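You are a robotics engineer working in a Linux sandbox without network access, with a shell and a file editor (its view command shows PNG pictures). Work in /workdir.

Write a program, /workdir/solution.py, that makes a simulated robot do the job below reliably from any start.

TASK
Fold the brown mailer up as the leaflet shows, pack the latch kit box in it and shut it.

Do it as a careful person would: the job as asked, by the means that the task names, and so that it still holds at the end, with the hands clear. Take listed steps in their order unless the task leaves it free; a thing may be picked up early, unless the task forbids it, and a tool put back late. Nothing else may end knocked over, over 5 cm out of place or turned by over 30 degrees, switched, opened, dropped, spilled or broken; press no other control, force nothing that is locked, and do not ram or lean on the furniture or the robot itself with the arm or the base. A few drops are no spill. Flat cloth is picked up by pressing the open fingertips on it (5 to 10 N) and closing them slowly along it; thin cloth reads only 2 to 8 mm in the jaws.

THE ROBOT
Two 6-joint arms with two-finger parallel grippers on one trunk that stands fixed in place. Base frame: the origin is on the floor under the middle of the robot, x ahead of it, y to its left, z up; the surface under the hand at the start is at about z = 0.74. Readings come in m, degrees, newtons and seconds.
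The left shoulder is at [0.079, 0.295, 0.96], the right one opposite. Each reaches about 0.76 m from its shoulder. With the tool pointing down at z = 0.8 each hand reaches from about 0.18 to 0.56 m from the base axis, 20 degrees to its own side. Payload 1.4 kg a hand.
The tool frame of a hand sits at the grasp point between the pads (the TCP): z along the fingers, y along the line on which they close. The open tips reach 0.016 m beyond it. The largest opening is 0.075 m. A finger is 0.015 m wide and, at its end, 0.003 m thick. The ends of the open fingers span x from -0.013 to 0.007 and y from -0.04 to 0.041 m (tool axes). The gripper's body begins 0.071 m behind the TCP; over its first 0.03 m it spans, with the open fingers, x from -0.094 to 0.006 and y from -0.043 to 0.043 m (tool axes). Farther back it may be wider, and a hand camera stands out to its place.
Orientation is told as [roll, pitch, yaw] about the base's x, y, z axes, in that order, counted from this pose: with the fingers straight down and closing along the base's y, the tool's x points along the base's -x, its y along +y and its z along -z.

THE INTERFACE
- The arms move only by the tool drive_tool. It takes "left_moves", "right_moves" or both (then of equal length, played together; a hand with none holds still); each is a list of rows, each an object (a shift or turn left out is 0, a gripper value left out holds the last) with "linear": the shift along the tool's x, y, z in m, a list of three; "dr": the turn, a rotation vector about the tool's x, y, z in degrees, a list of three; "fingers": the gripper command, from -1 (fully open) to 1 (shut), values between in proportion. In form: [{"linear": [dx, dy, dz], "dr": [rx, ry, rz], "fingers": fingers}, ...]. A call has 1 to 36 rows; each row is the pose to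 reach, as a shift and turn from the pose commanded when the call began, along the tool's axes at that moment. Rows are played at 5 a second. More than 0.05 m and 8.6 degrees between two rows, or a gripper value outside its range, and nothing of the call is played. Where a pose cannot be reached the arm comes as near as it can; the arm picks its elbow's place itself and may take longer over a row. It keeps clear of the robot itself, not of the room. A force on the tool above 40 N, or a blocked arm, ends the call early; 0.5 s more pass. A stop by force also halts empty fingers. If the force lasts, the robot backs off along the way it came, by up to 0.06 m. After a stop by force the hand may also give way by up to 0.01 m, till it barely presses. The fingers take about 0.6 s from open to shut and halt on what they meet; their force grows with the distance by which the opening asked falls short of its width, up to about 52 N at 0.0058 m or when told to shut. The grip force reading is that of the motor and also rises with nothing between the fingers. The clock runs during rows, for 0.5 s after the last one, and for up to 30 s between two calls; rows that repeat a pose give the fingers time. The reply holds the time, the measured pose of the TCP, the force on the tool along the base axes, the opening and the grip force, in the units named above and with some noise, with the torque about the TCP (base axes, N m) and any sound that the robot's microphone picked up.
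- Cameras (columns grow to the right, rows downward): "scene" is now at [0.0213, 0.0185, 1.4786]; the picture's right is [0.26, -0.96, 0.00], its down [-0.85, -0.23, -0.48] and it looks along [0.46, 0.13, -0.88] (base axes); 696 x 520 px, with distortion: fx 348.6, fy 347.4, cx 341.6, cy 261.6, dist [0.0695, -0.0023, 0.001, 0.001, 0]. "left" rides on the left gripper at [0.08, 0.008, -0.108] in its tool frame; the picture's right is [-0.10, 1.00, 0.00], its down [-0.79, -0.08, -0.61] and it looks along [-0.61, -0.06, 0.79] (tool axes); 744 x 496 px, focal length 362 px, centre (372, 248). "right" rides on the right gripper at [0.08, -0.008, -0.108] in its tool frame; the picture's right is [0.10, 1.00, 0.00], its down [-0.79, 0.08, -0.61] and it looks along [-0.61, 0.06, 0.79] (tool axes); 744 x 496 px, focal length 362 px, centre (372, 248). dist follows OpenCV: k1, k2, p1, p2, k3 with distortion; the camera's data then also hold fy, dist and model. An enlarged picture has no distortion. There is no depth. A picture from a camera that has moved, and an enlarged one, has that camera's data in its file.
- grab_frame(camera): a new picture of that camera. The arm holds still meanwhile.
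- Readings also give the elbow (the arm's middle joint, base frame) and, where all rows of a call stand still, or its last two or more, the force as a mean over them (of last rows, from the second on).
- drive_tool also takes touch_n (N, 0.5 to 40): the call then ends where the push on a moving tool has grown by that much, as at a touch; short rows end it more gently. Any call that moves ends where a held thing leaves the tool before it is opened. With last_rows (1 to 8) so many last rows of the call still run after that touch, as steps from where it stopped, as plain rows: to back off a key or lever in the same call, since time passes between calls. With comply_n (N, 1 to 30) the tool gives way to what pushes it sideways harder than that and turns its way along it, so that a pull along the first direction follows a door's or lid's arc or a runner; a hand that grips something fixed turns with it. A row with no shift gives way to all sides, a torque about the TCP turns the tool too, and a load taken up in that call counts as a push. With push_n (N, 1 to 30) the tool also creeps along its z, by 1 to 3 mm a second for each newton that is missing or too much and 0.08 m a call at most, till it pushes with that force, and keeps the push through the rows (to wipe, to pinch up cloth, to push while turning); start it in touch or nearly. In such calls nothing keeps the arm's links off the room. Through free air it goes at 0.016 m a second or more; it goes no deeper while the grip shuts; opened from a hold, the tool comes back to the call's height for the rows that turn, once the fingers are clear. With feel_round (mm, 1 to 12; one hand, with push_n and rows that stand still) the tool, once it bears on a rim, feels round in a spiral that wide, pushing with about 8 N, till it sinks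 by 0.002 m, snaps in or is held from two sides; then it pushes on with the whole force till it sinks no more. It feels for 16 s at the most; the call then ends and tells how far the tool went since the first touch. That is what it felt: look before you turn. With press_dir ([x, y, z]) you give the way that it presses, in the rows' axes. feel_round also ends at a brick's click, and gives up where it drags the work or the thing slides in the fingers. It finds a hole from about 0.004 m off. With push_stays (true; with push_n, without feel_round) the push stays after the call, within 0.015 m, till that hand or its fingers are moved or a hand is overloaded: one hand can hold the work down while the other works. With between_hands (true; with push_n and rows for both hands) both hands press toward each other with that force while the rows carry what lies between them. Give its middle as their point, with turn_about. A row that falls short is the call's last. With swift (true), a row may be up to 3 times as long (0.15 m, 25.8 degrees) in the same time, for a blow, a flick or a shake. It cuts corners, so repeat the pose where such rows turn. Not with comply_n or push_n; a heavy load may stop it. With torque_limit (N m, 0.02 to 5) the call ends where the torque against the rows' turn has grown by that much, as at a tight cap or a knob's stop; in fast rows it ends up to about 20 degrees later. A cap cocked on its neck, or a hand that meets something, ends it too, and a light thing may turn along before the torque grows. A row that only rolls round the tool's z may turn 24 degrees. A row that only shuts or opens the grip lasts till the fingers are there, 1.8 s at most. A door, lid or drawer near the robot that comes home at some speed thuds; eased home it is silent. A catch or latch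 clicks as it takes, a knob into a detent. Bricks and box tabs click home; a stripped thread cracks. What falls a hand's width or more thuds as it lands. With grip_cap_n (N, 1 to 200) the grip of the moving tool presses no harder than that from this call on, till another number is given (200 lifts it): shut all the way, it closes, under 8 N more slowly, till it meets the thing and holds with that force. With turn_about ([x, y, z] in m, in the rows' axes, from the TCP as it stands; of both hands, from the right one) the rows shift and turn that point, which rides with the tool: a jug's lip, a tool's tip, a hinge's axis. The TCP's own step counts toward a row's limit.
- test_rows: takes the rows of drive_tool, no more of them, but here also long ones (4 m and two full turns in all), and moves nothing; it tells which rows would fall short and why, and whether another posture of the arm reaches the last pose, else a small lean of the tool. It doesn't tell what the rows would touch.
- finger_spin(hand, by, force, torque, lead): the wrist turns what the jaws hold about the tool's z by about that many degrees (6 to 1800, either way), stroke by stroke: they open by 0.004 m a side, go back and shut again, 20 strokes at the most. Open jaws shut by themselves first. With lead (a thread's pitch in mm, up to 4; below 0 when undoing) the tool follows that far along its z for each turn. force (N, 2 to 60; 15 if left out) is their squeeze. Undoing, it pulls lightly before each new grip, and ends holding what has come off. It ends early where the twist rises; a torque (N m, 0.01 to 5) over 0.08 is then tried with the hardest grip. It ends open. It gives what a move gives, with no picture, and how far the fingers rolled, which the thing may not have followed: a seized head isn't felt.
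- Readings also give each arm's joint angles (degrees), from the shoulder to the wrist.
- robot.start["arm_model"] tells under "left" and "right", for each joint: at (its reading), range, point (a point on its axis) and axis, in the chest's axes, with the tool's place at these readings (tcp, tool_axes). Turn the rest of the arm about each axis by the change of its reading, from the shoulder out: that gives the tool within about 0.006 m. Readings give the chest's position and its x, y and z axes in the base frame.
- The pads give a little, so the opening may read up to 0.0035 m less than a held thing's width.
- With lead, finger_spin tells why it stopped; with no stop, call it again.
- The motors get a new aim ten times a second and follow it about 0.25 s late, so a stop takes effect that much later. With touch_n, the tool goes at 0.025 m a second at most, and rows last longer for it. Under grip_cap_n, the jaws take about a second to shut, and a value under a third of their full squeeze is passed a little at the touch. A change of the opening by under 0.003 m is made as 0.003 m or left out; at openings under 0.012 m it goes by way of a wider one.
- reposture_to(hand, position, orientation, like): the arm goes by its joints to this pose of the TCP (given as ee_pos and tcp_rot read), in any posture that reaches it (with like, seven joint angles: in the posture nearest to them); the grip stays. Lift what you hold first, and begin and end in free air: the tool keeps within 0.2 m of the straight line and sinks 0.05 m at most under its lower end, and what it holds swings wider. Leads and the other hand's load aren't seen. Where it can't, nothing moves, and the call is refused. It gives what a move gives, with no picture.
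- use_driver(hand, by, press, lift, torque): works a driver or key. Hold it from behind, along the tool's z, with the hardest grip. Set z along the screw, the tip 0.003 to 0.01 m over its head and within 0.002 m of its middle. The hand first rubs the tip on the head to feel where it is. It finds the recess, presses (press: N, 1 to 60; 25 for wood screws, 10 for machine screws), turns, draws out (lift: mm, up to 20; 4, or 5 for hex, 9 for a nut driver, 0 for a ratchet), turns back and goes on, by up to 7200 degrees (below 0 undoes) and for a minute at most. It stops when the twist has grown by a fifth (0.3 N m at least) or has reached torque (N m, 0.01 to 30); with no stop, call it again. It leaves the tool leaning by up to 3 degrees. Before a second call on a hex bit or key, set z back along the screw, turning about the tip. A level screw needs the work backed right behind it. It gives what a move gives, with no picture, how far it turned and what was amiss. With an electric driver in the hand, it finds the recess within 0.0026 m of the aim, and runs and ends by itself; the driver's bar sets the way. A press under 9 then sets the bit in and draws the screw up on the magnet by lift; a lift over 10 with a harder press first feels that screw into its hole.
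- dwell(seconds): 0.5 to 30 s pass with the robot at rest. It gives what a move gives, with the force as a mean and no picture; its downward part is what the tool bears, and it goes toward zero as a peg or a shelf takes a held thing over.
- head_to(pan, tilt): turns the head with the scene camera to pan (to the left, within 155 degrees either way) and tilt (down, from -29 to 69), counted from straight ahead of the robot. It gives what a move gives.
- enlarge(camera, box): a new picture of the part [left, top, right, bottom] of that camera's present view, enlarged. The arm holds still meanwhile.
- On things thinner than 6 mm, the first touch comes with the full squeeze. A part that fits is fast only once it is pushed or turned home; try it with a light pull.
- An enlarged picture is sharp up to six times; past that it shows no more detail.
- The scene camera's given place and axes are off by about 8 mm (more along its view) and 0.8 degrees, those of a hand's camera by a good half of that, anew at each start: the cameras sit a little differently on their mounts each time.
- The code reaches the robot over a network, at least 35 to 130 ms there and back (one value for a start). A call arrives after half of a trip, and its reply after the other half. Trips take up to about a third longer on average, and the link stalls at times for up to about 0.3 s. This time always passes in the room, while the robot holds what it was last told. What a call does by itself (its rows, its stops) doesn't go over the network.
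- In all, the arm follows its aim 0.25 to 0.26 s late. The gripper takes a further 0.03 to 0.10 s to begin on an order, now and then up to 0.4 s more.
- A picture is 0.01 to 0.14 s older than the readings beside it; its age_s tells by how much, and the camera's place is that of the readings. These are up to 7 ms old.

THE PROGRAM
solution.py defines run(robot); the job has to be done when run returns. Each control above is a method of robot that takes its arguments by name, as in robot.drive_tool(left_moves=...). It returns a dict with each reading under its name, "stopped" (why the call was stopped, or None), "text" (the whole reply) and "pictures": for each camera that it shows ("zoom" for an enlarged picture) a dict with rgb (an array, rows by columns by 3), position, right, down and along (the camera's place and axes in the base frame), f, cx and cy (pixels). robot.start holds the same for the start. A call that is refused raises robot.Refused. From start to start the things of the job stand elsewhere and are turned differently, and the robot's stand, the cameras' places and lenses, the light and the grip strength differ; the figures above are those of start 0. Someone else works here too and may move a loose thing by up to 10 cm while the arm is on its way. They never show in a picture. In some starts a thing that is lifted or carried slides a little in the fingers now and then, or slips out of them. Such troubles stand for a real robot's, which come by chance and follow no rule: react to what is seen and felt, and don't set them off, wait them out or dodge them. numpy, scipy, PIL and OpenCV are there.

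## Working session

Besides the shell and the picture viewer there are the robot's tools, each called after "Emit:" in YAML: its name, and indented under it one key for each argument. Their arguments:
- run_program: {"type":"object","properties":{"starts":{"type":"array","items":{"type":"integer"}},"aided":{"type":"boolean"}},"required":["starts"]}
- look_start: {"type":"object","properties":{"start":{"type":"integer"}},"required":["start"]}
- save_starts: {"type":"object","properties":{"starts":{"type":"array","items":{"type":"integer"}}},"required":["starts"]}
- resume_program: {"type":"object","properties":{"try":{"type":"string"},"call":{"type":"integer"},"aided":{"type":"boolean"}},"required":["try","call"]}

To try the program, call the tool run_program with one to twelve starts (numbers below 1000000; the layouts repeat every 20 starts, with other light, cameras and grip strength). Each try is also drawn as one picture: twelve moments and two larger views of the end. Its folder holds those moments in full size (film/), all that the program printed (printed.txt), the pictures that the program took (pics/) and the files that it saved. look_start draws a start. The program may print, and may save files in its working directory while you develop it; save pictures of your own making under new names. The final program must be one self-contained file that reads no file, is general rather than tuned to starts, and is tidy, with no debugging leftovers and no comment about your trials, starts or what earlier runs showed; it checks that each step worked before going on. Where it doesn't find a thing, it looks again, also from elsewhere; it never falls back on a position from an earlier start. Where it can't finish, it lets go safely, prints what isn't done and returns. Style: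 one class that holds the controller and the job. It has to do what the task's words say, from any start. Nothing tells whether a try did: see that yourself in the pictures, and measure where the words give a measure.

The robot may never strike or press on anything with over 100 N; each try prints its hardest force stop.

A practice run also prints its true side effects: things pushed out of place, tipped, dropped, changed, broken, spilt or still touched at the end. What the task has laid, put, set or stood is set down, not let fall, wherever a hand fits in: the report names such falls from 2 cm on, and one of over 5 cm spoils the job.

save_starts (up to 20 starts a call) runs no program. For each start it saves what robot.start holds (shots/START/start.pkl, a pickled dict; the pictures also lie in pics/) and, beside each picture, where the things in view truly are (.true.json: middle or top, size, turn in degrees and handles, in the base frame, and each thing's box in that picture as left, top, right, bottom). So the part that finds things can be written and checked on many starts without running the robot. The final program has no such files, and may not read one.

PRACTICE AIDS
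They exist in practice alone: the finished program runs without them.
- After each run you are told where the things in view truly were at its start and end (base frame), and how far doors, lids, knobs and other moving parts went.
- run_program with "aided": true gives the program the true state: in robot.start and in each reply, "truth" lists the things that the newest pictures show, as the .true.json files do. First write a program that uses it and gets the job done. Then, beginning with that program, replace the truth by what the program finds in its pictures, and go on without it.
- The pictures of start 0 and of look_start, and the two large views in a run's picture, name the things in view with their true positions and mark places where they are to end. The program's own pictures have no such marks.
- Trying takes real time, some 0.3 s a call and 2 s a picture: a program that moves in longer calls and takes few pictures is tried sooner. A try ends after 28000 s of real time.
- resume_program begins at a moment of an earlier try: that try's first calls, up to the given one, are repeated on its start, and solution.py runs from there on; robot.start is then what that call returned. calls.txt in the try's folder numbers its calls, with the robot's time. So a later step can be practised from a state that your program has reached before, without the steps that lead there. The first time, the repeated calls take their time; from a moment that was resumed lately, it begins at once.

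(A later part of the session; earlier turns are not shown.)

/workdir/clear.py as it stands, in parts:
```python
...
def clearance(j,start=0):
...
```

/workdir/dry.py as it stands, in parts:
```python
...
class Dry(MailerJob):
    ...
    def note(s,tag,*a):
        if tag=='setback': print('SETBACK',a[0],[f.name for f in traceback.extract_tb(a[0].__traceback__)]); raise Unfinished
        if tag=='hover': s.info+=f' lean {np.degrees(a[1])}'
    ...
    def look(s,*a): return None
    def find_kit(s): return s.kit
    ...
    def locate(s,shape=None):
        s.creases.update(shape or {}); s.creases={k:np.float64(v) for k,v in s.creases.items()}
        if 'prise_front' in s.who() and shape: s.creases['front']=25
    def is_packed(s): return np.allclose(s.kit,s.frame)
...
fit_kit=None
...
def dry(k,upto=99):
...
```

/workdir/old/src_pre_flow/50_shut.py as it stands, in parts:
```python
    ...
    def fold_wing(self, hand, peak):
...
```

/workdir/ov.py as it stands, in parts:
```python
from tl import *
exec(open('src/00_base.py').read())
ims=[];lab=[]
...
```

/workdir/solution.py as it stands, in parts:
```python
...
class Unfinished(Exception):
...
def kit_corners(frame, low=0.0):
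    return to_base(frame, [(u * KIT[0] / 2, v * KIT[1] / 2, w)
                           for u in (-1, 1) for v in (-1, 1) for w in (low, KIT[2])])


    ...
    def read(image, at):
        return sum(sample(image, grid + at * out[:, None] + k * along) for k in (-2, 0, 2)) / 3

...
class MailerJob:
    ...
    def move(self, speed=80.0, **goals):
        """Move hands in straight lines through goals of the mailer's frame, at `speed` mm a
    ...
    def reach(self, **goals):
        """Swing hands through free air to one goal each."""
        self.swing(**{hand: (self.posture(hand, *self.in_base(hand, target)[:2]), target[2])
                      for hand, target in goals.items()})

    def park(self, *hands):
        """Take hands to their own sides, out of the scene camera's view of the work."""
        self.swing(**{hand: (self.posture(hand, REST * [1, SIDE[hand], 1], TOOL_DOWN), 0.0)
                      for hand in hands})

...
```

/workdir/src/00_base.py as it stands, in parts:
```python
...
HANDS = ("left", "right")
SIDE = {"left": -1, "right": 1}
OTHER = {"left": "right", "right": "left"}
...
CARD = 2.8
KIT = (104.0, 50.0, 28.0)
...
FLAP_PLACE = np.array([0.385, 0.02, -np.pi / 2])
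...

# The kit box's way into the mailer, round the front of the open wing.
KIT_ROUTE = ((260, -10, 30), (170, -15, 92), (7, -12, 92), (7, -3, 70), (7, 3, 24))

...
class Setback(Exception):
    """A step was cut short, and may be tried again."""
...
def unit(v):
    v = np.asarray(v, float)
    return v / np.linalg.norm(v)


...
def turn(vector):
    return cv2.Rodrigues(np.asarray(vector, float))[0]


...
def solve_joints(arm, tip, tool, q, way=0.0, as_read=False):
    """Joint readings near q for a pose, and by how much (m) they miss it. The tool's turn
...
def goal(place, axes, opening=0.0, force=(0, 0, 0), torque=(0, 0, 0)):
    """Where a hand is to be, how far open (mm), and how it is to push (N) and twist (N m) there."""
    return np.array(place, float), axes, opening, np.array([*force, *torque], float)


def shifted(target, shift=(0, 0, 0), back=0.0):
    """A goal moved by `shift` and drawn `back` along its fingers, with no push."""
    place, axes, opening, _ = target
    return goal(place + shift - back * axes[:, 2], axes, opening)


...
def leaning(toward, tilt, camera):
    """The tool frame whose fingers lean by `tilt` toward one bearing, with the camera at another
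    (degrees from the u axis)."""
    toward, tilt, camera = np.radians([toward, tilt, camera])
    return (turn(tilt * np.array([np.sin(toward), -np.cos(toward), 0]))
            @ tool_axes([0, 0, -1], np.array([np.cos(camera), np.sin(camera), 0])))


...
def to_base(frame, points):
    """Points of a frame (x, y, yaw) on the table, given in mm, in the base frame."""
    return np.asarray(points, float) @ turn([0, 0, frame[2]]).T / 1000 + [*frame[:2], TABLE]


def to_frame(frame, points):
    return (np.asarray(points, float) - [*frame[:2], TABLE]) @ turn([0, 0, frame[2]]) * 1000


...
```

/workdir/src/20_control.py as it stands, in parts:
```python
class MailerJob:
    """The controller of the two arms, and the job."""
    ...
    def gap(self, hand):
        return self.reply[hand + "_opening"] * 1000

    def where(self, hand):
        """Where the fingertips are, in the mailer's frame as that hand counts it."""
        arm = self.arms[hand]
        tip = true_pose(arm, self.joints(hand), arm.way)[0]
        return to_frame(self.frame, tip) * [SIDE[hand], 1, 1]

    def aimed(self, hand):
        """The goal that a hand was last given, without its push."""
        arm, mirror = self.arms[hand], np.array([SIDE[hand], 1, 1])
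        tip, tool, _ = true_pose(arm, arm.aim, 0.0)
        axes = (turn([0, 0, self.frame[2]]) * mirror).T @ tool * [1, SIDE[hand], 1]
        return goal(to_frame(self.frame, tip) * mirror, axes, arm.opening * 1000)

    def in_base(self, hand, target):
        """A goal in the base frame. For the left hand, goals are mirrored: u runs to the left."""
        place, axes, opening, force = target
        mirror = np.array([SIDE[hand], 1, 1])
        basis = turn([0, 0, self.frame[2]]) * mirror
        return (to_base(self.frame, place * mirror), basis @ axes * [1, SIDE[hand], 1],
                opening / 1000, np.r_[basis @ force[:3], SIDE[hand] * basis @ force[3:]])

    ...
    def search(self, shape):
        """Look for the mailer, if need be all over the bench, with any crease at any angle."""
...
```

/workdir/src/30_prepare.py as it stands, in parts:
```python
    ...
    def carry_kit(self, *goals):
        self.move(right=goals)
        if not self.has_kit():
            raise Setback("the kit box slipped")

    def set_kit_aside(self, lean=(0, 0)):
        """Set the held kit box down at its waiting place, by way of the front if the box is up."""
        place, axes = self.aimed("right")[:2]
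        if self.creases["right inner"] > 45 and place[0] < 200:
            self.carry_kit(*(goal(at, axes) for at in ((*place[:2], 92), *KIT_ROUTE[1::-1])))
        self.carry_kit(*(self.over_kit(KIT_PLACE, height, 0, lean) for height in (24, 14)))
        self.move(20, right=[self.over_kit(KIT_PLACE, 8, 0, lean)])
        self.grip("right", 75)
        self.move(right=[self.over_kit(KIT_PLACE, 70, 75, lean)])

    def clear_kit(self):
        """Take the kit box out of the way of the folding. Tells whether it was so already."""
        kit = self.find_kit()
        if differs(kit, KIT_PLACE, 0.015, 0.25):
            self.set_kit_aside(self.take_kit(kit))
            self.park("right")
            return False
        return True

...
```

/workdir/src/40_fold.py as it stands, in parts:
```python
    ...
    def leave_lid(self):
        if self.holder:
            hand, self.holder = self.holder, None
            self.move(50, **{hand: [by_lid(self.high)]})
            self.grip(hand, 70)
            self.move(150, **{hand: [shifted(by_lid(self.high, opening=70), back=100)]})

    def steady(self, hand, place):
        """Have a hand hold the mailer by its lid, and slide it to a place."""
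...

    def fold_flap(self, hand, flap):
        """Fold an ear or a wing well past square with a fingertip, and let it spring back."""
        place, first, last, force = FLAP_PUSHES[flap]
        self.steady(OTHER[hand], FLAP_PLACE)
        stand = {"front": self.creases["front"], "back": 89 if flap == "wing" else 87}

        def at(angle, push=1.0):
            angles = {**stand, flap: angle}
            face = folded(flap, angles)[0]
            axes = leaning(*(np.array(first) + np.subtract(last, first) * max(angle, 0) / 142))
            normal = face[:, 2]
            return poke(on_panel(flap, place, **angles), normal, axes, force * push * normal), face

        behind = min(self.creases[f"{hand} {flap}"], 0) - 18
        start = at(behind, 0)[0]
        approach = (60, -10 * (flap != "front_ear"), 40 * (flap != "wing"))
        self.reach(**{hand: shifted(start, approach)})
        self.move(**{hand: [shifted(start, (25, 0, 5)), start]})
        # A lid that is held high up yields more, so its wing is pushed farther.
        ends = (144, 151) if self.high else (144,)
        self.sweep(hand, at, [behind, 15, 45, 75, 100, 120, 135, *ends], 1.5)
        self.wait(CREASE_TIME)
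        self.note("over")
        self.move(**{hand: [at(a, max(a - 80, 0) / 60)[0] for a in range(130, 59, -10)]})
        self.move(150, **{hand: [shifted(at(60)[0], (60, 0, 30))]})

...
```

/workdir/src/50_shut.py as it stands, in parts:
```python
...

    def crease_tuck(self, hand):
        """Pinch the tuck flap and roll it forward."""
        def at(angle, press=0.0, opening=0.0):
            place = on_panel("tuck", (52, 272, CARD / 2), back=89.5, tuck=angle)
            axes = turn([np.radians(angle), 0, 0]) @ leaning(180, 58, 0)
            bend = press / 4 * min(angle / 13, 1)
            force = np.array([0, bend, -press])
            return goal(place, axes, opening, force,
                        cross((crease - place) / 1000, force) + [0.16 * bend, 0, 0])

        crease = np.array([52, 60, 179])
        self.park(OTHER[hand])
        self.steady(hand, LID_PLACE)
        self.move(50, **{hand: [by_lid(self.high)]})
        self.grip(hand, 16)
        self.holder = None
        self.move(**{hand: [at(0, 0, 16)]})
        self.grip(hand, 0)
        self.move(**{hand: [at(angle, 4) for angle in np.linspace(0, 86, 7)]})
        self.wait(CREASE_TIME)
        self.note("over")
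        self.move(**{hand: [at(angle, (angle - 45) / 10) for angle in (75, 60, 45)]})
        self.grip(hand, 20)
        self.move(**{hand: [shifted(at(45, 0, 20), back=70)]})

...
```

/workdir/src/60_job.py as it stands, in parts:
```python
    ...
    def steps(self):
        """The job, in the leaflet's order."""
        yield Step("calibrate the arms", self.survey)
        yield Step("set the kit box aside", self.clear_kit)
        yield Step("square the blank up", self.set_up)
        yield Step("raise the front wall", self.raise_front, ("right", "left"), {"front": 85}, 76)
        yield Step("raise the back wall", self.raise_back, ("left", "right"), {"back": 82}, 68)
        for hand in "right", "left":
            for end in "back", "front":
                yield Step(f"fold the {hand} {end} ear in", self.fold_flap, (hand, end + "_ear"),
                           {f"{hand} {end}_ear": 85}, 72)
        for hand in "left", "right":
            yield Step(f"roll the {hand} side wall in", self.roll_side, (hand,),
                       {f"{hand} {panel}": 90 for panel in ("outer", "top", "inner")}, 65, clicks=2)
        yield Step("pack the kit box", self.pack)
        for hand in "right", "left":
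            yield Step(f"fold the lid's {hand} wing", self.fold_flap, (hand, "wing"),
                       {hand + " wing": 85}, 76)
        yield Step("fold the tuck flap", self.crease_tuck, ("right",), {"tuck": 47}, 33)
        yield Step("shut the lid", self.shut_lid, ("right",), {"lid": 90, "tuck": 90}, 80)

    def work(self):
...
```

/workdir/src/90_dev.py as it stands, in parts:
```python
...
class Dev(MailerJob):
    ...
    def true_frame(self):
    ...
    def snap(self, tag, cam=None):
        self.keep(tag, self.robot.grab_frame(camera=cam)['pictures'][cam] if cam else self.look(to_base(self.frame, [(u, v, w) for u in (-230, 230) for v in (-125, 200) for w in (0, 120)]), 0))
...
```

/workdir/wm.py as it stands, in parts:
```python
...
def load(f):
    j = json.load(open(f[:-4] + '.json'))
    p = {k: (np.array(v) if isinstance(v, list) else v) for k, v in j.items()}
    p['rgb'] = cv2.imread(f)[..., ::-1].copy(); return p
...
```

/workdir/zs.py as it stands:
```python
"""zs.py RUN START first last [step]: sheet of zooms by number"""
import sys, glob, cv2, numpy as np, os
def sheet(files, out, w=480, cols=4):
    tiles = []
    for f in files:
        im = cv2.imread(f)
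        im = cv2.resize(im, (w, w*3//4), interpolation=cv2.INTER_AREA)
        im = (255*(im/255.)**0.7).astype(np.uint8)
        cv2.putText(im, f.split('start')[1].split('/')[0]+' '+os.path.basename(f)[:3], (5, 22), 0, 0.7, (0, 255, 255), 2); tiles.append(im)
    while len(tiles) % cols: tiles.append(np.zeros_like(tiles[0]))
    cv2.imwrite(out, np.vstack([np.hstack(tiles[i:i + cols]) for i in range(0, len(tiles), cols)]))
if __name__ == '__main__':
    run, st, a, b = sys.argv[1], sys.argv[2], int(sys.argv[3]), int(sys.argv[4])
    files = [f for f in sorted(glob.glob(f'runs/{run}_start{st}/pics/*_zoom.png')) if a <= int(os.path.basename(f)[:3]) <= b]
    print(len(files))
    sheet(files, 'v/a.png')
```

View /workdir/v/a.png

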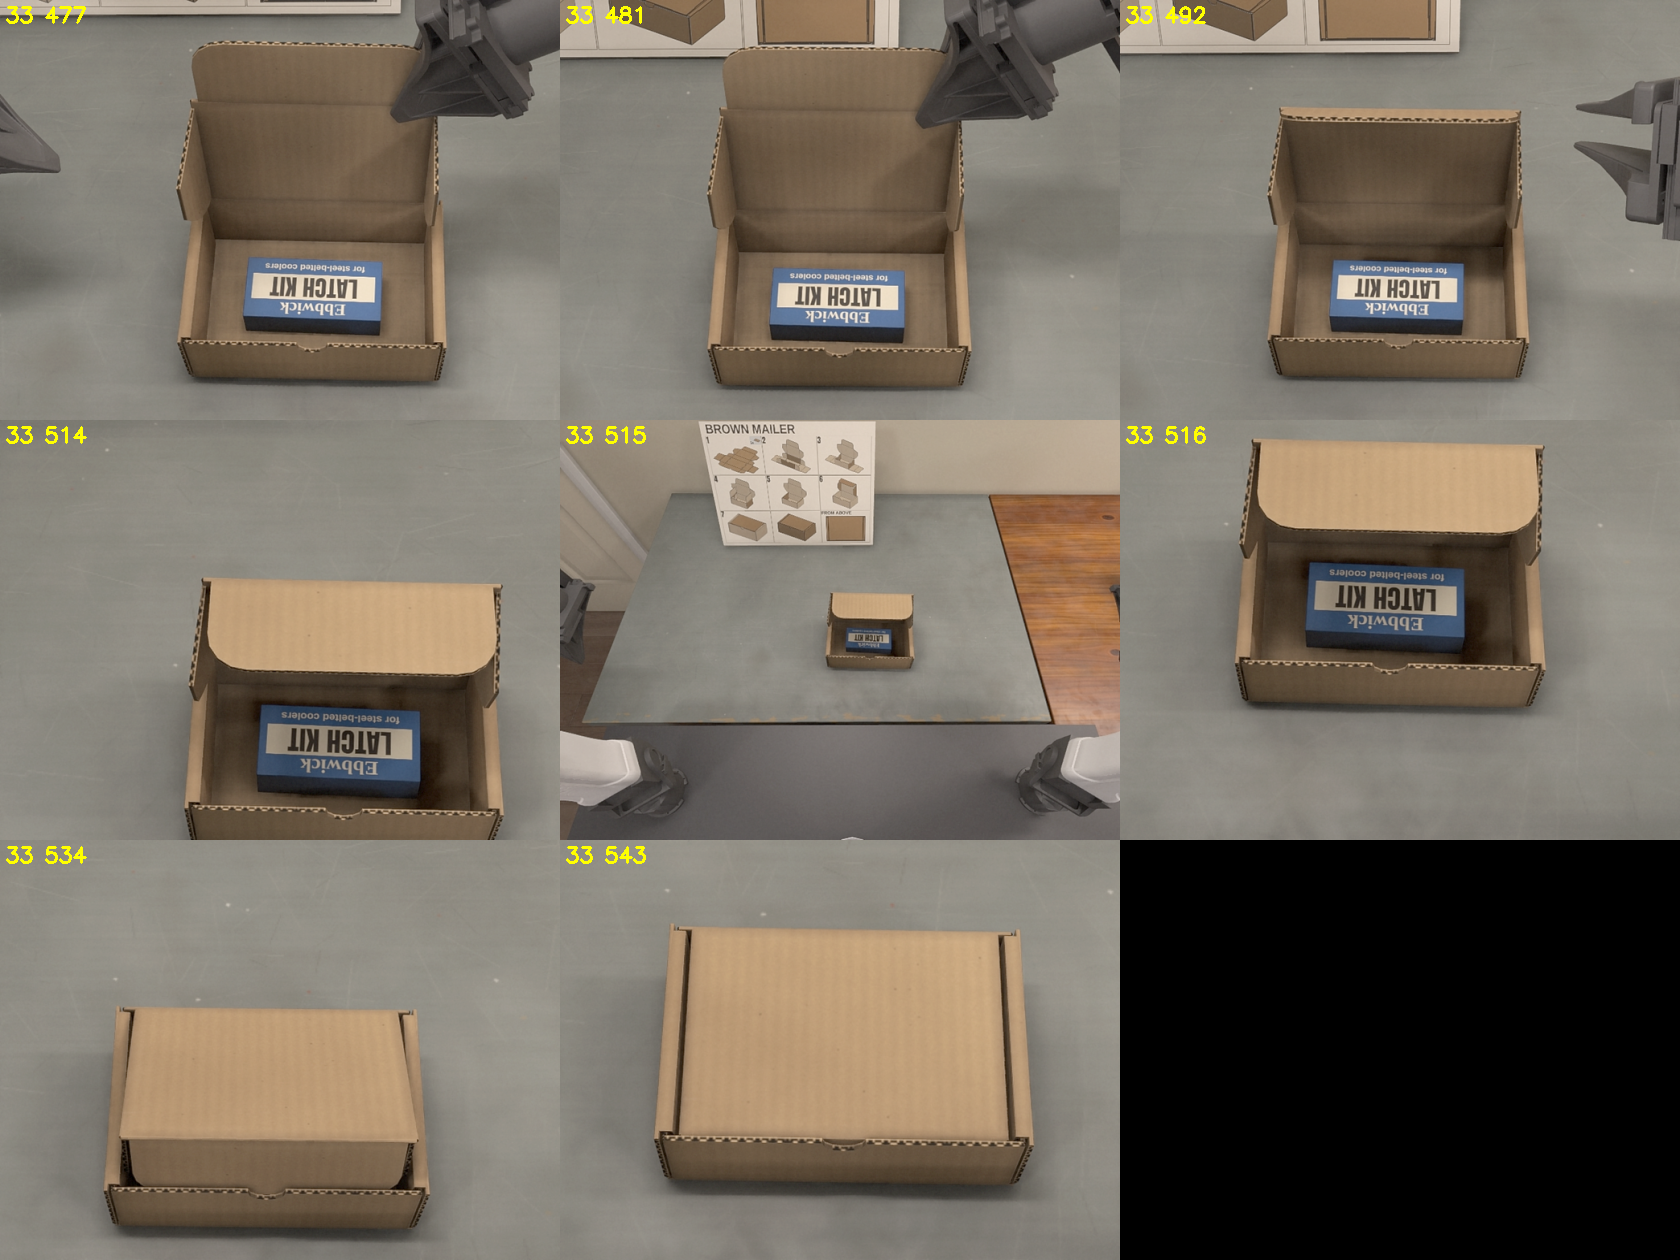

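```bash
cd /workdir
cat src/90_dev.py; cat exp/all.py; cat exp/v1.py | head -70; cat dry.py | head -80; cat mk.sh
```

```text
import pickle, os, time, glob, traceback
np.set_printoptions(precision=1, suppress=True, linewidth=200)
SHORT={'front wall':'F','back wall':'B','lid':'lid','tuck flap':'tuck','left front ear':'eLF','right front ear':'eRF','left back ear':'eLB','right back ear':'eRB','left outer wall':'oL','right outer wall':'oR','left wall top':'tL','right wall top':'tR','left inner wall':'iL','right inner wall':'iR','left lid wing':'wL','right lid wing':'wR'}
NAME={'F':'front','B':'back','lid':'lid','tuck':'tuck'}
for _s,_h in (('L','left'),('R','right')):
    NAME.update({f'e{_s}F':_h+' front_ear',f'e{_s}B':_h+' back_ear','o'+_s:_h+' outer','t'+_s:_h+' top','i'+_s:_h+' inner','w'+_s:_h+' wing'})
def log(*a):
    with open('log.txt', 'a') as f: print(*a, file=f)
class Halt(BaseException): pass
class Counting:
    def __init__(s, robot, n=0): s.r, s.n, s.start, s.Refused, s.truth = robot, n, robot.start, robot.Refused, {}
    def __getattr__(s, k):
        f = getattr(s.r, k)
        def g(**kw):
            s.n += 1
            t0 = time.time(); r = f(**kw); t1 = time.time()
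            with open('times.txt', 'a') as o: print(s.n, k, '%.2f %.2f %.2f %.1f' % (t0 - s.__dict__.get('t1', t0), t1 - t0, r.get('clock', -1), t1 % 86400), len(kw.get('left_moves') or kw.get('right_moves') or []), file=o)
            s.t1 = t1
            for t in r.get('truth', []) or []: s.truth[t['name']] = t
            if r.get('stopped') or 'out of reach' in r.get('text', ''): log('   STOPPED call', s.n, str(r['stopped'])[:90], [l[:300] for l in r['text'].split('\n') if 'stop' in l and 'stopped in' not in l or 'reach' in l])
            if r.get('heard'): log('   call', s.n, 'heard', str(r['heard'])[:200])
            return r
        return g
class Dev(MailerJob):
    skip = 0; stop_at = 99; max_fail = 9
    def save(self, name):
        pickle.dump((self.robot.n, {k: v for k, v in self.__dict__.items() if k not in ('robot','shots','skip','stop_at','max_fail')}), open(f'cp_{name}.pkl', 'wb'))
    def load(self, path):
        self.robot.n, d = pickle.load(open('/workdir/runs/' + path, 'rb')); self.__dict__.update(d); self.skip = self.step; self.step = 0; self.fails = 0
    def achieve(self, st):
        what = st.name
        self.step = self.__dict__.get('step', 0)
        if self.step >= self.stop_at: raise Halt
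        if self.step >= self.skip:
            self.save(str(self.step)); log(f'=== {self.step} call {self.robot.n} t {self.reply["clock"]:.0f} real {time.time()-T0:.0f}: {what}'); self.first = True
            MailerJob.achieve(self, st)
        self.step += 1
    def note(self, tag, *a):
        if tag == 'step':
            if not self.first and (self.step not in (1, 11) or self.first is None):
                self.fails = self.__dict__.get('fails', 0) + 1; print('retry', self.step, a[0]); log('--- retry call', self.robot.n); self.save(f'{self.step}r{self.fails}')
                if self.fails > self.max_fail: raise Halt
            self.first = False if self.first else None
        elif tag == 'setback': log('SETBACK', a[0], [f.name for f in traceback.extract_tb(a[0].__traceback__)][1:]); self.ang('at setback'); self.snap('setback')
        elif tag == 'measure':
            view, (f, c) = a; t = self.angles(); tf = self.true_frame()
            wrong = ' '.join(f'{k}={c[NAME[k]]:.0f}/{v:.0f}' for k, v in t.items() if abs(c[NAME[k]] - v) > 4)
            log(f'  measure {agreement(view, f, c):.2f} at {f*[1000,1000,57.3]}', '' if tf is None else f'err {(f-tf-self.__dict__.get("bias",0))*[1000,1000,57.3]}', wrong if t else ' '.join(f'{k}={c[v]:.0f}' for k, v in NAME.items() if abs(c[v] - self.creases[v]) > 3))
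            self.keep(f'm{self.step}', view.picture, (f, c), view.clear)
        elif tag == 'blank':
            tf = self.true_frame(); self.bias = 0 if tf is None else self.frame - tf; log('blank', self.frame*[1000,1000,57.3], 'bias', self.bias*np.array([1000,1000,57.3]))
        elif tag == 'views': log('views', [v[1] and round(float(v[1].share), 2) for v in a[0]])
        elif tag in ('kit', 'hover'):
            k = self.robot.truth.get('latch kit box'); log(tag, a[0] if a[0] is None else a[0]*[1000,1000,57.3], k and (k['centre'], k['yaw'], k['tilt']), *[np.degrees(x) for x in a[1:]])
        elif tag == 'still': log(tag, a[0]*[1000,1000,57.3])
        elif tag == 'sweep': self.ang(f'{a[0]:.0f} {a[1].round().astype(int)}')
        elif a: log(tag, *a)
        else: self.ang(tag)
    def true_frame(self):
        if 'brown mailer' not in self.robot.truth: return None
        a = self.angles(); P = []; Q = []
        for n, t in self.robot.truth.items():
            k = SHORT.get(n[13:])
            if k is None: continue
            s = 'L' if 'L' in k else 'R'; A = dict(front=a.get('F'), back=a.get('B'), lid=a.get('lid'), tuck=a.get('tuck'), front_ear=a.get(f'e{s}F'), back_ear=a.get(f'e{s}B'), outer=a.get('o' + s), top=a.get('t' + s), inner=a.get('i' + s), wing=a.get('w' + s))
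            p, c = {'F': ('front', (0, -90.5)), 'B': ('back', (0, 90.5)), 'lid': ('lid', (0, 179)), 'tuck': ('tuck', (0, 265)), 'eF': ('front_ear', (116.5, -89)), 'eB': ('back_ear', (116.5, 89)), 'o': ('outer', (125, 0)), 't': ('top', (160.1, 0)), 'i': ('inner', (194.1, 0)), 'w': ('wing', (105.5, 177.5))}[k.replace('L', '').replace('R', '')]
            x = p
            while x and A[x] is not None: x = HINGES[x][0]
            if x or p in ('lid', 'tuck', 'wing'): continue
            P.append(on_panel(p, (*c, 1.4), **{k: v or 0 for k, v in A.items()}) * [-1 if s == 'L' else 1, 1, 1]); Q.append(t['centre'])
        P.append((0, 0, 1.4)); Q.append(self.robot.truth['brown mailer']['centre'])
        return least_squares(lambda x: (to_base(x, P) - Q)[:, :2].ravel() * 1000, self.frame).x
    def changed(self, h):
        L = self.__dict__.setdefault('_last', {}); p = np.r_[self.where(h), self.reply[h + '_ft_force'], self.gap(h) * 3]
        if h in L and np.abs(L[h] - p).max() < 3: return False
        L[h] = p; return True
    def angles(self):
        return {SHORT.get(n[13:], n[13:]): t['now'] for n, t in self.robot.truth.items() if 'now' in t}
    def look(self, *a):
        self.robot.truth = {}
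        return MailerJob.look(self, *a)
    def keep(self, tag, pic, fit=None, clear=None):
        with open('shots.pkl', 'ab') as f: pickle.dump((tag, {**pic, 'rgb': cv2.imencode('.png', pic['rgb'])[1]}, fit, None if clear is None else cv2.imencode('.png', clear)[1], self.angles(), self.true_frame()), f)
    def snap(self, tag, cam=None):
        self.keep(tag, self.robot.grab_frame(camera=cam)['pictures'][cam] if cam else self.look(to_base(self.frame, [(u, v, w) for u in (-230, 230) for v in (-125, 200) for w in (0, 120)]), 0))
    def ang(self, tag, full=False):
        old = self.__dict__.setdefault('_old', {})
        m = self.robot.truth.get('brown mailer'); a = self.angles(); f = m and self.true_frame() + self.__dict__.get('bias', 0)
        log(f'[{tag}]', ' '.join(f'{k}={a[k]:.{int(abs(a[k])<10)}f}' for k in sorted(a) if (abs(a[k]) > 1.5 if full else abs(a[k] - old.get(k, 0)) > 1.5) and not old.update({k: a[k]})), '|', m and '%.0f %.0f y%.1f' % (*to_frame(self.frame, [*f[:2], 0])[:2], np.degrees(f[2] - self.frame[2])) + (' UP%.0f t%.0f' % ((m['centre'][2] - .7415) * 1000, m['tilt']) if m['tilt'] > .9 else '') or '',
              '|', *['%s:%.0f %.0f %.0f F(%.0f %.0f %.0f) o%.0f' % (h[0], *self.where(h), *(np.array(self.reply[h + "_ft_force"]) @ turn([0,0,self.frame[2]])*[SIDE[h],1,1]), self.gap(h)) for h in HANDS if self.where(h)[2] < 200 and self.changed(h)])
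T0 = time.time()
def run(robot):
    if 'scene' in robot.start.get('pictures', {}) and 'arm_model' in robot.start: job = Dev(Counting(robot))
    else: job = Dev.__new__(Dev); job.robot = Counting(robot)
    try: experiment(job)
    except Halt: print('HALT at', job.step)
    except Unfinished as e: print('UNFINISHED', e); job.snap('unfinished')
    job.ang('end', True)
G=goal; O=leaning
def experiment(j):
    j.work()
ARMED = {}
_old_note = Dev.note
def _note(j, tag, *a):
    _old_note(j, tag, *a)
    if tag == 'sweep' and ARMED.get(j.step) == a[0]:
        del ARMED[j.step]; raise Setback('FORCED')
Dev.note = _note
def experiment(j):
    m = re.search(r'start(\d+)', os.getcwd()); k = int(m[1]) if m else 0
    log('cwd', os.getcwd())
    if k % 3 == 1: ARMED[10 - k % 2] = 245
    if k % 3 == 2: ARMED[15] = 183 if k % 2 else 160
    j.work()
"""dry run of the whole flow on a perfect robot: python errors, reach, clearance"""
from geo import *
import traceback,collections
class Dry(MailerJob):
    def __init__(s,k):
        class R: start=pickle.load(open(f'shots/{k}/start.pkl','rb')); Refused=KeyError
        MailerJob.__init__(s,R); T={t['name']:t for t in (lambda t:t if isinstance(t,list) else t['things'])(json.load(open(f'shots/{k}/pics/000_scene.true.json')))}
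        m,b=T['brown mailer'],T['latch kit box']; s.frame=np.array([*m['centre'][:2],(np.radians(m['yaw']))%np.pi-np.pi]); s.kit=np.array([*b['centre'][:2],np.radians(b['yaw'])])
        s.held=False; s.trace=[]; s.miss=collections.defaultdict(float); s.rows=0; s.info=''
    def who(s): return '/'.join(f.name for f in traceback.extract_stack() if f.name in Dry.NAMES)
    NAMES=set(vars(MailerJob))-{'move','play','posture','swing','work','achieve'}
    def note(s,tag,*a):
        if tag=='setback': print('SETBACK',a[0],[f.name for f in traceback.extract_tb(a[0].__traceback__)]); raise Unfinished
        if tag=='hover': s.info+=f' lean {np.degrees(a[1])}'
    def posture(s,hand,tip,tool,near=None):
        q,m=solve_joints(s.arms[hand],tip,tool,s.arms[hand].at if near is None else near)
        if m>.002: w=s.who()+' '+hand; s.miss[w]=max(s.miss[w],round(m*1000))
        return q
    def joints(s,h): return s.arms[h].aim
    def gap(s,h): return max(s.arms[h].opening*1000,50 if s.held and h=='right' else 2)
    def play(s,plans,**o):
        c=split_rows(s.arms,{h:a.sent for h,a in s.arms.items()},{h:s.lead(h,p) for h,p in plans.items()}); n=max(map(len,c.values())); s.rows+=n
        s.trace.append((s.who(),s.frame.copy(),dict(s.creases),plans,{h:(a.aim,a.opening) for h,a in s.arms.items()}))
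        if o.get('grip_cap_n')==30: s.held=True
        elif s.held and s.arms['right'].opening>.052: s.held=False; s.kit=KIT_PLACE.copy() if 'aside' in s.who() else s.frame.copy()
    def wait(s,t): pass
    def look(s,*a): return None
    def find_kit(s): return s.kit
    def find_blank(s): pass
    def calibrate(s,h):
        P=s.view_postures(h); s.info+=f' {len(P)}'
        for q in P: s.swing(**{h:(q,75)})
        s.park(h)
    def locate(s,shape=None):
        s.creases.update(shape or {}); s.creases={k:np.float64(v) for k,v in s.creases.items()}
        if 'prise_front' in s.who() and shape: s.creases['front']=25
    def is_packed(s): return np.allclose(s.kit,s.frame)
    def steady(s,h,p):
        s.frame=p.copy(); MailerJob.steady(s,h,p)
    def latch(s,h): s.clicks=2; MailerJob.latch(s,h)
    def measure(s,*a): s.frame=BLANK_PLACE.copy(); return True
fit_kit=None
import geo; geo.fit_kit=lambda *a:None
def dry(k,upto=99):
    j=Dry(k); n=[0]; old=j.achieve
    def ach(*a,**kw):
        if n[0]>=upto: raise KeyboardInterrupt
        n[0]+=1; old(*a,**kw)
    j.achieve=ach
    try: j.work()
    except KeyboardInterrupt: pass
    return j
if __name__=='__main__':
    j=dry(0); print(j.rows,len(j.trace),j.info,dict(j.miss))
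    for k in range(1,20): j=dry(k,3); print(k,Dry(k).frame*[1,1,57.3]*[100,100,1],Dry(k).kit*[100,100,57.3],j.info,dict(j.miss))
#!/bin/bash
# build a development solution.py: mk.sh exp/<file>.py
cd /workdir; cat src/[0-8]*.py src/9*.py $1 > solution.py; python3 -c "import ast;ast.parse(open('solution.py').read())"
```

```bash
cd /workdir && cat > t_route.py <<'EOF'
from dry import *
j = Dry(0)
for x in (0.41, 0.425, 0.445):
    j.frame = np.array([x, 0.03, -np.pi/2])
    for lean in (11, 16):
        out = []
        for place in [(260,-10,30),(200,-15,110),(170,-15,92),(7,-12,92),(7,-12,110),(7,-12,125),(7,-3,70)]:
            tip, tool = j.in_base('right', goal(place, leaning(90, lean, 0)))[:2]
            q, m = solve_joints(j.arms['right'], tip, tool, j.arms['right'].at)
            out.append('%s m%.1f e%.0f j4 %.0f' % (place, m*1000, np.degrees(q[2]), np.degrees(q[3])))
        print(x, lean, ' | '.join(out))
print(np.degrees(j.arms['right'].limits))
print(json.dumps([t for t in (lambda t:t if isinstance(t,list) else t['things'])(json.load(open('shots/0/pics/000_scene.true.json'))) if 'kit' in t['name']]))
EOF
OMP_NUM_THREADS=1 python3 t_route.py; grep -h -A12 "pack the kit" runs/08[5-9]_start*/log.txt runs/091_start4[0-3]/log.txt 2>/dev/null | grep -E "^\[down|^\[gripped" | head -30
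```

```text
0.41 11 (260, -10, 30) m0.0 e122 j4 21 | (200, -15, 110) m0.0 e108 j4 42 | (170, -15, 92) m0.0 e106 j4 40 | (7, -12, 92) m0.0 e62 j4 59 | (7, -12, 110) m0.0 e60 j4 63 | (7, -12, 125) m0.0 e57 j4 66 | (7, -3, 70) m0.0 e62 j4 56
0.41 16 (260, -10, 30) m0.0 e127 j4 14 | (200, -15, 110) m0.0 e114 j4 35 | (170, -15, 92) m0.0 e111 j4 33 | (7, -12, 92) m0.0 e69 j4 53 | (7, -12, 110) m0.0 e67 j4 56 | (7, -12, 125) m0.0 e65 j4 59 | (7, -3, 70) m0.0 e69 j4 50
0.425 11 (260, -10, 30) m0.0 e118 j4 23 | (200, -15, 110) m0.0 e105 j4 43 | (170, -15, 92) m0.0 e102 j4 41 | (7, -12, 92) m0.0 e57 j4 61 | (7, -12, 110) m0.0 e54 j4 65 | (7, -12, 125) m0.0 e51 j4 68 | (7, -3, 70) m0.0 e57 j4 59
0.425 16 (260, -10, 30) m0.0 e124 j4 15 | (200, -15, 110) m0.0 e110 j4 36 | (170, -15, 92) m0.0 e108 j4 34 | (7, -12, 92) m0.0 e65 j4 54 | (7, -12, 110) m0.0 e63 j4 58 | (7, -12, 125) m0.0 e60 j4 61 | (7, -3, 70) m0.0 e65 j4 51
0.445 11 (260, -10, 30) m0.0 e113 j4 25 | (200, -15, 110) m0.0 e100 j4 44 | (170, -15, 92) m0.0 e97 j4 42 | (7, -12, 92) m0.0 e49 j4 65 | (7, -12, 110) m0.0 e45 j4 69 | (7, -12, 125) m0.0 e41 j4 73 | (7, -3, 70) m0.0 e48 j4 63
0.445 16 (260, -10, 30) m0.0 e119 j4 17 | (200, -15, 110) m0.0 e106 j4 37 | (170, -15, 92) m0.0 e103 j4 35 | (7, -12, 92) m0.0 e59 j4 57 | (7, -12, 110) m0.0 e56 j4 60 | (7, -12, 125) m0.0 e53 j4 63 | (7, -3, 70) m0.0 e58 j4 54
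[[-148.  173.]
 [ -88.  118.]
 [   2.  175.]
 [ -88.   88.]
 [   2.  178.]
 [-118.  118.]]
[{"name": "latch kit box", "centre": [0.454, -0.119, 0.754], "size": [0.104, 0.05, 0.028], "yaw": -2.0, "tilt": 0, "foot_top_z": [0.74, 0.768], "box": [424, 237, 457, 286]}]
```

```bash
cd /workdir && mkdir -p old/v92 && cp -r src solution.py old/v92/ && python3 - <<'EOF'
import re
def sub(path, old, new):
    s = open(path).read(); assert s.count(old) == 1, (path, old, s.count(old)); open(path, 'w').write(s.replace(old, new))
sub('src/00_base.py', '''# The kit box's way into the mailer, round the front of the open wing.
KIT_ROUTE = ((260, -10, 30), (170, -15, 92), (7, -12, 92), (7, -3, 70), (7, 3, 24))''',
'''# The kit box's way into the mailer: round the front of the open wing, and high enough to clear
# the wall even if it hangs askew.
KIT_ROUTE = ((260, -10, 40), (200, -15, 125), (7, -12, 125), (7, -3, 70), (7, 3, 24))''')
sub('src/30_prepare.py', "((*place[:2], 92), *KIT_ROUTE[1::-1])", "((*place[:2], 125), *KIT_ROUTE[1::-1])")
s = open('src/50_shut.py').read()
a, b = s.index('    def is_packed'), s.index('        kit = self.find_kit()')
s = s[:a] + '''    def kit_inside(self):
        """The kit box's corners in the mailer's frame if it lies inside, else None."""
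        picture = self.look(to_base(self.frame, [(-100, -70, 0), (100, 70, 70)]), 25)
        for low in 25, 12, 0:
            kit = fit_kit(picture, self.frame[:2], low)
            if kit is not None:
                corners = to_frame(self.frame, kit_corners(kit))[::2, :2]
                return corners if np.all(np.abs(corners) < (92, 66)) else None
        return None

    def centre_kit(self, corners):
        """Slide the packed kit box to the middle under two fingertips."""
        middle, side = corners.mean(0), corners[2] - corners[0]
        skew = np.arctan(side[1] / side[0])

        def at(share, w, press=0.0, pull=0.0):
            axes = turn([0, 0, skew * (1 - share)]) @ leaning(90, 30, -90)
            return goal((*middle * (1 - share), CARD + KIT[2] + w), axes, 50,
                        (*-pull * unit(middle), -press))

        self.steady("left", FLAP_PLACE)
        self.reach(right=shifted(at(0, 0), back=110))
        self.move(right=[at(0, 8)])
        self.move(30, right=[at(0, 0), at(0, 0, 6), at(0, 0, 6, 3), at(1, 0, 6, 3), at(1, 0)])
        self.note("slid")
        self.move(right=[shifted(at(1, 0), back=110)])

    def pack(self):
        """Set the kit box down inside, clear of where the lid's flaps will go. If it has strayed,
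        it is first put back at its waiting place. Tells whether it was packed so already."""
        if self.holder:
            self.steady(self.holder, FLAP_PLACE)
        self.leave_lid()
        self.park(*HANDS)
        self.locate()
        corners = self.kit_inside()
        if corners is not None:
            if np.all(np.abs(corners) < (72, 46)):
                return True
            self.centre_kit(corners)
            return False
''' + s[b:]
s = s.replace('''    def crease_tuck(self, hand):''', '''    def fold_wing(self, hand):
        """Fold a wing of the lid, again and farther while it might catch on the side wall."""
        for farther in range(3):
            self.fold_flap(hand, "wing", farther)
            self.locate({hand + " wing": 88})
            if self.creases[hand + " wing"] > 86:
                return

    def crease_tuck(self, hand):''')
open('src/50_shut.py', 'w').write(s)
sub('src/40_fold.py', 'def fold_flap(self, hand, flap):', 'def fold_flap(self, hand, flap, farther=0):')
sub('src/40_fold.py', "ends = (144, 151) if self.high else (144,)", "ends = range(144, 145 + 7 * (self.high + farther), 7)")
sub('src/60_job.py', '''self.fold_flap, (hand, "wing"),
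                       {hand + " wing": 85}, 76)''', '''self.fold_wing, (hand,),
                       {hand + " wing": 88}, 82)''')
sub('dry.py', "def is_packed(s): return np.allclose(s.kit,s.frame)", """def kit_inside(s):
        if not np.allclose(s.kit,s.frame): return None
        off=s.__dict__.setdefault('offs',[(30,-8,.1),(-30,25,-.2),(0,-30,0),(0,0,0)]).pop(0)
        return to_frame(s.frame,kit_corners(np.array([*to_base(s.frame,(*off[:2],0))[:2],s.frame[2]+off[2]])))[::2,:2]""")
EOF
cat clear.py | head -40; OMP_NUM_THREADS=1 python3 dry.py | head -3
```

```text
from dry import *
def clearance(j,start=0):
    prev=None; step=None; out=[]
    for i,(w,f,c,plans,st) in enumerate(j.trace):
        if i<start: prev=st; continue
        n=max(map(len,plans.values())); M=[p for p in mailer(f,own_side({k:v for k,v in c.items() if not k.startswith('right')},'left'),own_side({k:v for k,v in c.items() if not k.startswith('left')},'right')) if p[1][:,2].max()>TABLE+.004]
        K=[('kit',kit_corners(KIT_PLACE))]; worst={}
        free=w.split('/')[-1] in('reach','park','calibrate','leave_lid','unpin','pin')
        for k in range(0,n):
            S={h:(plans[h][min(k,len(plans[h])-1)][:2] if h in plans else st[h]) for h in HANDS}
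            P={h:placed(h,S[h][0],S[h][1]*1000) for h in HANDS}
            D={'hands':nearest(P['left'],P['right'],.03)}
            for h in plans:
                D[h+' robot']=nearest(P[h],ROBOT,.015); D[h+' table']=min((W[:,2].min()-TABLE+.005,m) for m,W in P[h] if m not in('tip','finger'))
                if h=='right' and not w.startswith(('clear','pack','survey','shut','crease')): D['kit']=nearest(P[h],K,.03)
                D[h+' card']=nearest(P[h] if free else [p for p in P[h] if p[0] not in('tip','finger')],M,.012)
            for key,d in D.items():
                if d[1]!='-' and d[0]<(.03 if key in('hands','kit') else .015) and d[0]<worst.get(key,(9,))[0]: worst[key]=(d[0],d[1],k,n)
        if worst: print(i,w,'|',*[f'{k} {v[0]*1000:.0f} {v[1]} {v[2]}/{v[3]};' for k,v in worst.items()])
if __name__=='__main__': clearance(dry(0))
The mailer is folded, packed and shut.
2343 362  7 7 lean [0. 0.] 7 7 lean [ 0. -0.] {'crease_tuck right': 2}
1 [  33.9   13.6 -118. ] [ 33.2 -18.2 139. ]  7 7 lean [ 0. -0.] 7 7 {}
```

```bash
cd /workdir && OMP_NUM_THREADS=1 python3 - <<'EOF' 2>&1 | cut -c1-220
from clear import *
j=dry(0)
first=next(i for i,t in enumerate(j.trace) if t[0].startswith('pack'))
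last=max(i for i,t in enumerate(j.trace) if t[0].startswith('pack'))
j.trace=j.trace[:last+1]
clearance(j,first)
for i in range(first,last+1):
    w,f,c,plans,st=j.trace[i]
    if 'right' in plans:
        Q=np.degrees([p[0] for p in plans['right']]); print(i,w,len(Q),'elbow %.0f j4 %.0f..%.0f j5 %.0f..%.0f'%(Q[:,2].min(),Q[:,3].min(),Q[:,3].max(),Q[:,4].min(),Q[:,4].max()))
EOF
```

```text
The mailer is folded, packed and shut.
235 pack/leave_lid | left card 0 tip/Rlid 0/4;
244 pack/carry_kit | right card 12 body/Rwing 4/38;
258 pack/centre_kit | hands 15 finger/l4 12/17;
259 pack/centre_kit | hands 15 body/l4 0/7;
261 pack/leave_lid | left card 0 tip/Rlid 0/4;
272 pack/centre_kit/reach | right card 0 finger/Rtuck 15/21; hands 6 body/finger 20/21;
273 pack/centre_kit | hands 0 body/l4 2/7; right card 0 body/Rtuck 4/7;
274 pack/centre_kit | hands 0 tip/finger 0/18; right card 0 body/Rlid 0/18;
275 pack/centre_kit | hands 15 body/l4 0/7;
277 pack/leave_lid | left card 0 tip/Rlid 0/4;
289 pack/centre_kit | hands 29 body/l4 6/7;
290 pack/centre_kit | hands 15 finger/l4 11/16;
291 pack/centre_kit | hands 15 body/l4 0/7;
293 pack/leave_lid | left card 0 tip/Rlid 0/4;
238 pack/park 17 elbow 108 j4 -6..72 j5 90..113
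239 pack/take_kit/reach 13 elbow 31 j4 73..79 j5 90..90
240 pack/take_kit 3 elbow 31 j4 76..78 j5 90..90
241 pack/take_kit 7 elbow 33 j4 70..74 j5 90..90
242 pack/take_kit/grip 1 elbow 36 j4 70..70 j5 90..90
243 pack/take_kit/carry_kit 1 elbow 34 j4 72..72 j5 90..90
244 pack/carry_kit 38 elbow 52 j4 21..63 j5 90..99
245 pack 3 elbow 75 j4 43..44 j5 99..99
246 pack/grip 1 elbow 76 j4 43..43 j5 99..99
247 pack 18 elbow 71 j4 40..56 j5 96..99
248 pack/park 15 elbow 108 j4 42..72 j5 90..96
256 pack/centre_kit/reach 17 elbow 108 j4 32..70 j5 91..112
257 pack/centre_kit 7 elbow 108 j4 15..29 j5 109..111
258 pack/centre_kit 17 elbow 97 j4 14..21 j5 109..112
259 pack/centre_kit 7 elbow 98 j4 24..39 j5 113..114
264 pack/park 19 elbow 98 j4 41..72 j5 90..113
272 pack/centre_kit/reach 21 elbow 75 j4 53..71 j5 91..118
273 pack/centre_kit 7 elbow 76 j4 37..50 j5 116..118
274 pack/centre_kit 18 elbow 78 j4 21..37 j5 112..116
275 pack/centre_kit 7 elbow 98 j4 24..39 j5 113..114
280 pack/park 19 elbow 98 j4 41..72 j5 90..113
288 pack/centre_kit/reach 18 elbow 102 j4 39..70 j5 91..116
289 pack/centre_kit 7 elbow 102 j4 22..37 j5 113..115
290 pack/centre_kit 16 elbow 97 j4 20..21 j5 112..113
291 pack/centre_kit 7 elbow 98 j4 24..39 j5 113..114
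296 pack/park 19 elbow 98 j4 41..72 j5 90..113
```

```bash
cd /workdir && python3 - <<'EOF'
s = open('src/50_shut.py').read()
a, b = s.index('    def centre_kit'), s.index('    def pack')
s = s[:a] + '''    def centre_kit(self, corners):
        """Slide the packed kit box to the middle under two fingertips of the nearer hand."""
        hand = HANDS[int(corners[:, 0].mean() > 0)]
        middle, side = np.array([corners.mean(0), corners[2] - corners[0]]) * [SIDE[hand], 1]

        def at(rest, w, press=0.0, pull=0.0):
            axes = turn([0, 0, rest * np.arctan(side[1] / side[0])]) @ leaning(115, 35, -65)
            return goal((*rest * middle, CARD + KIT[2] + w), axes, 44,
                        (*-pull * unit(middle), -press))

        self.steady(OTHER[hand], FLAP_PLACE)
        self.reach(**{hand: shifted(at(1, 0), back=110)})
        self.move(**{hand: [at(1, 8)]})
        self.move(30, **{hand: [at(1, 0), at(1, 0, 6), at(1, 0, 6, 3), at(0, 0, 6, 3), at(0, 0)]})
        self.note("slid")
        self.move(**{hand: [shifted(at(0, 0), back=110)]})

''' + s[b:]
open('src/50_shut.py', 'w').write(s)
EOF
cat > t_pack.py <<'EOF'
from clear import *
j=dry(0)
first=next(i for i,t in enumerate(j.trace) if t[0].startswith('pack'))
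last=max(i for i,t in enumerate(j.trace) if t[0].startswith('pack'))
j.trace=j.trace[:last+1]
clearance(j,first); print(dict(j.miss))
EOF
OMP_NUM_THREADS=1 python3 t_pack.py | cut -c1-200
```

```text
The mailer is folded, packed and shut.
235 pack/leave_lid | left card 0 tip/Rlid 0/4;
244 pack/carry_kit | right card 12 body/Rwing 4/38;
258 pack/centre_kit | right card 11 body/Rlid 12/17;
261 pack/leave_lid | left card 0 tip/Rlid 0/4;
273 pack/centre_kit | left card 0 body/Rtuck 4/7;
274 pack/centre_kit | left card 0 body/Rlid 0/18;
277 pack/leave_lid | right card 0 tip/Rlid 0/4;
290 pack/centre_kit | right card 11 body/Rlid 11/16;
293 pack/leave_lid | left card 0 tip/Rlid 0/4;
{'crease_tuck right': 2}
```

```bash
cd /workdir && sed -i 's/KIT_ROUTE = ((260, -10, 40), (200, -15, 125)/KIT_ROUTE = ((290, 0, 40), (200, -15, 125)/' src/00_base.py && OMP_NUM_THREADS=1 python3 t_pack.py | cut -c1-200 | head -4
cat > exp/v2.py <<'EOF'
K = int((re.search(r'start(\d+)', os.getcwd()) or [0, 0])[1])
OLD = K in (54, 59)
if OLD: KIT_ROUTE = ((260, -10, 30), (170, -15, 92), (90, -13.5, 92), (7, -12, 92), (7, -3, 70), (7, 3, 24))
OFF = {60: (27, -6, 0), 61: (-26, -10, 0), 62: (20, 15, 12)}.get(K)
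def kitlog(j, tag):
    j.snap(tag); j.snap(tag + 'cam', 'right'); k = j.robot.truth.get('latch kit box')
    log('KIT', tag, k and (to_frame(j.frame, k['centre']), 'yaw %.0f tilt %.0f' % (k['yaw'] + 0, k['tilt']), k['foot_top_z']), 'hand', j.where('right'), 'gap %.1f' % j.gap('right'), 'box', j.true_frame() is not None and (j.true_frame() + j.bias - j.frame) * [1000, 1000, 57.3])
def carry(j, *goals):
    if len(goals) < 5: 
        MailerJob.carry_kit(j, *goals)
        if j.step > 10: kitlog(j, 'lift')
        return
    if OLD:
        for n, g in enumerate(goals): MailerJob.carry_kit(j, g); kitlog(j, f'c{n}')
    else:
        MailerJob.carry_kit(j, *goals); kitlog(j, 'c')
    if OFF and not j.__dict__.get('forced'):
        j.forced = True; j.frame = np.array([*to_base(j.frame, (*OFF[:2], 0))[:2], j.frame[2] + np.radians(OFF[2])])
        j.move(right=[goals[-1]])
Dev.carry_kit = carry
_steady = Dev.steady
def steady(j, hand, place):
    if OLD and j.step == 11 and j.holder: return
    _steady(j, hand, place)
Dev.steady = steady
_note0 = Dev.note
def note(j, tag, *a):
    _note0(j, tag, *a)
    if tag in ('down', 'slid'): kitlog(j, tag)
    if tag == 'down' and j.__dict__.get('forced') is True:
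        j.forced = 2; j.move(right=[shifted(j.aimed('right'), (0, 0, 90))])
        j.frame = np.array([0, 0, j.frame[2] - np.radians(OFF[2])]) + [*j.frame[:2], 0]; j.frame[:2] = to_base(j.frame, (-OFF[0], -OFF[1], 0))[:2]
        j.move(right=[goal((7, -5, 110), leaning(90, 11, 0), 58)]); j.park('right'); raise Setback('FORCED')
Dev.note = note
_flap = Dev.fold_flap
def flap(j, hand, name, farther=0):
    if name == 'wing' and K in (63, 64):
        if K == 63 and farther == 0: return _flap(j, hand, name, -j.high - 1 if hand == 'right' else -2)
        if K == 64: farther = 2
    _flap(j, hand, name, farther)
Dev.fold_flap = flap
def experiment(j):
    j.work()
EOF
./mk.sh exp/v2.py; cat smoke.py | head -40
```

```text
The mailer is folded, packed and shut.
235 pack/leave_lid | left card 0 tip/Rlid 0/4;
258 pack/centre_kit | right card 11 body/Rlid 12/17;
261 pack/leave_lid | left card 0 tip/Rlid 0/4;
import pickle, runpy, os, tempfile
class First(BaseException): pass
class R:
    start = pickle.load(open('/workdir/shots/0/start.pkl', 'rb'))
    class Refused(Exception): pass
    def __getattr__(s, k):
        def f(**kw): raise First(k)
        return f
d = tempfile.mkdtemp() + '/x_start13'; os.mkdir(d); os.chdir(d)
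try: runpy.run_path('/workdir/solution.py')['run'](R())
except First as e: print('reached first call', e)
```

```bash
cd /workdir && sed -i 's/62: (20, 15, 12)/62: (22, 6, 10)/' exp/v2.py && ./mk.sh exp/v2.py && OMP_NUM_THREADS=1 python3 smoke.py && python3 -m pyflakes solution.py 2>/dev/null | head
```

```text
reached first call drive_tool
```

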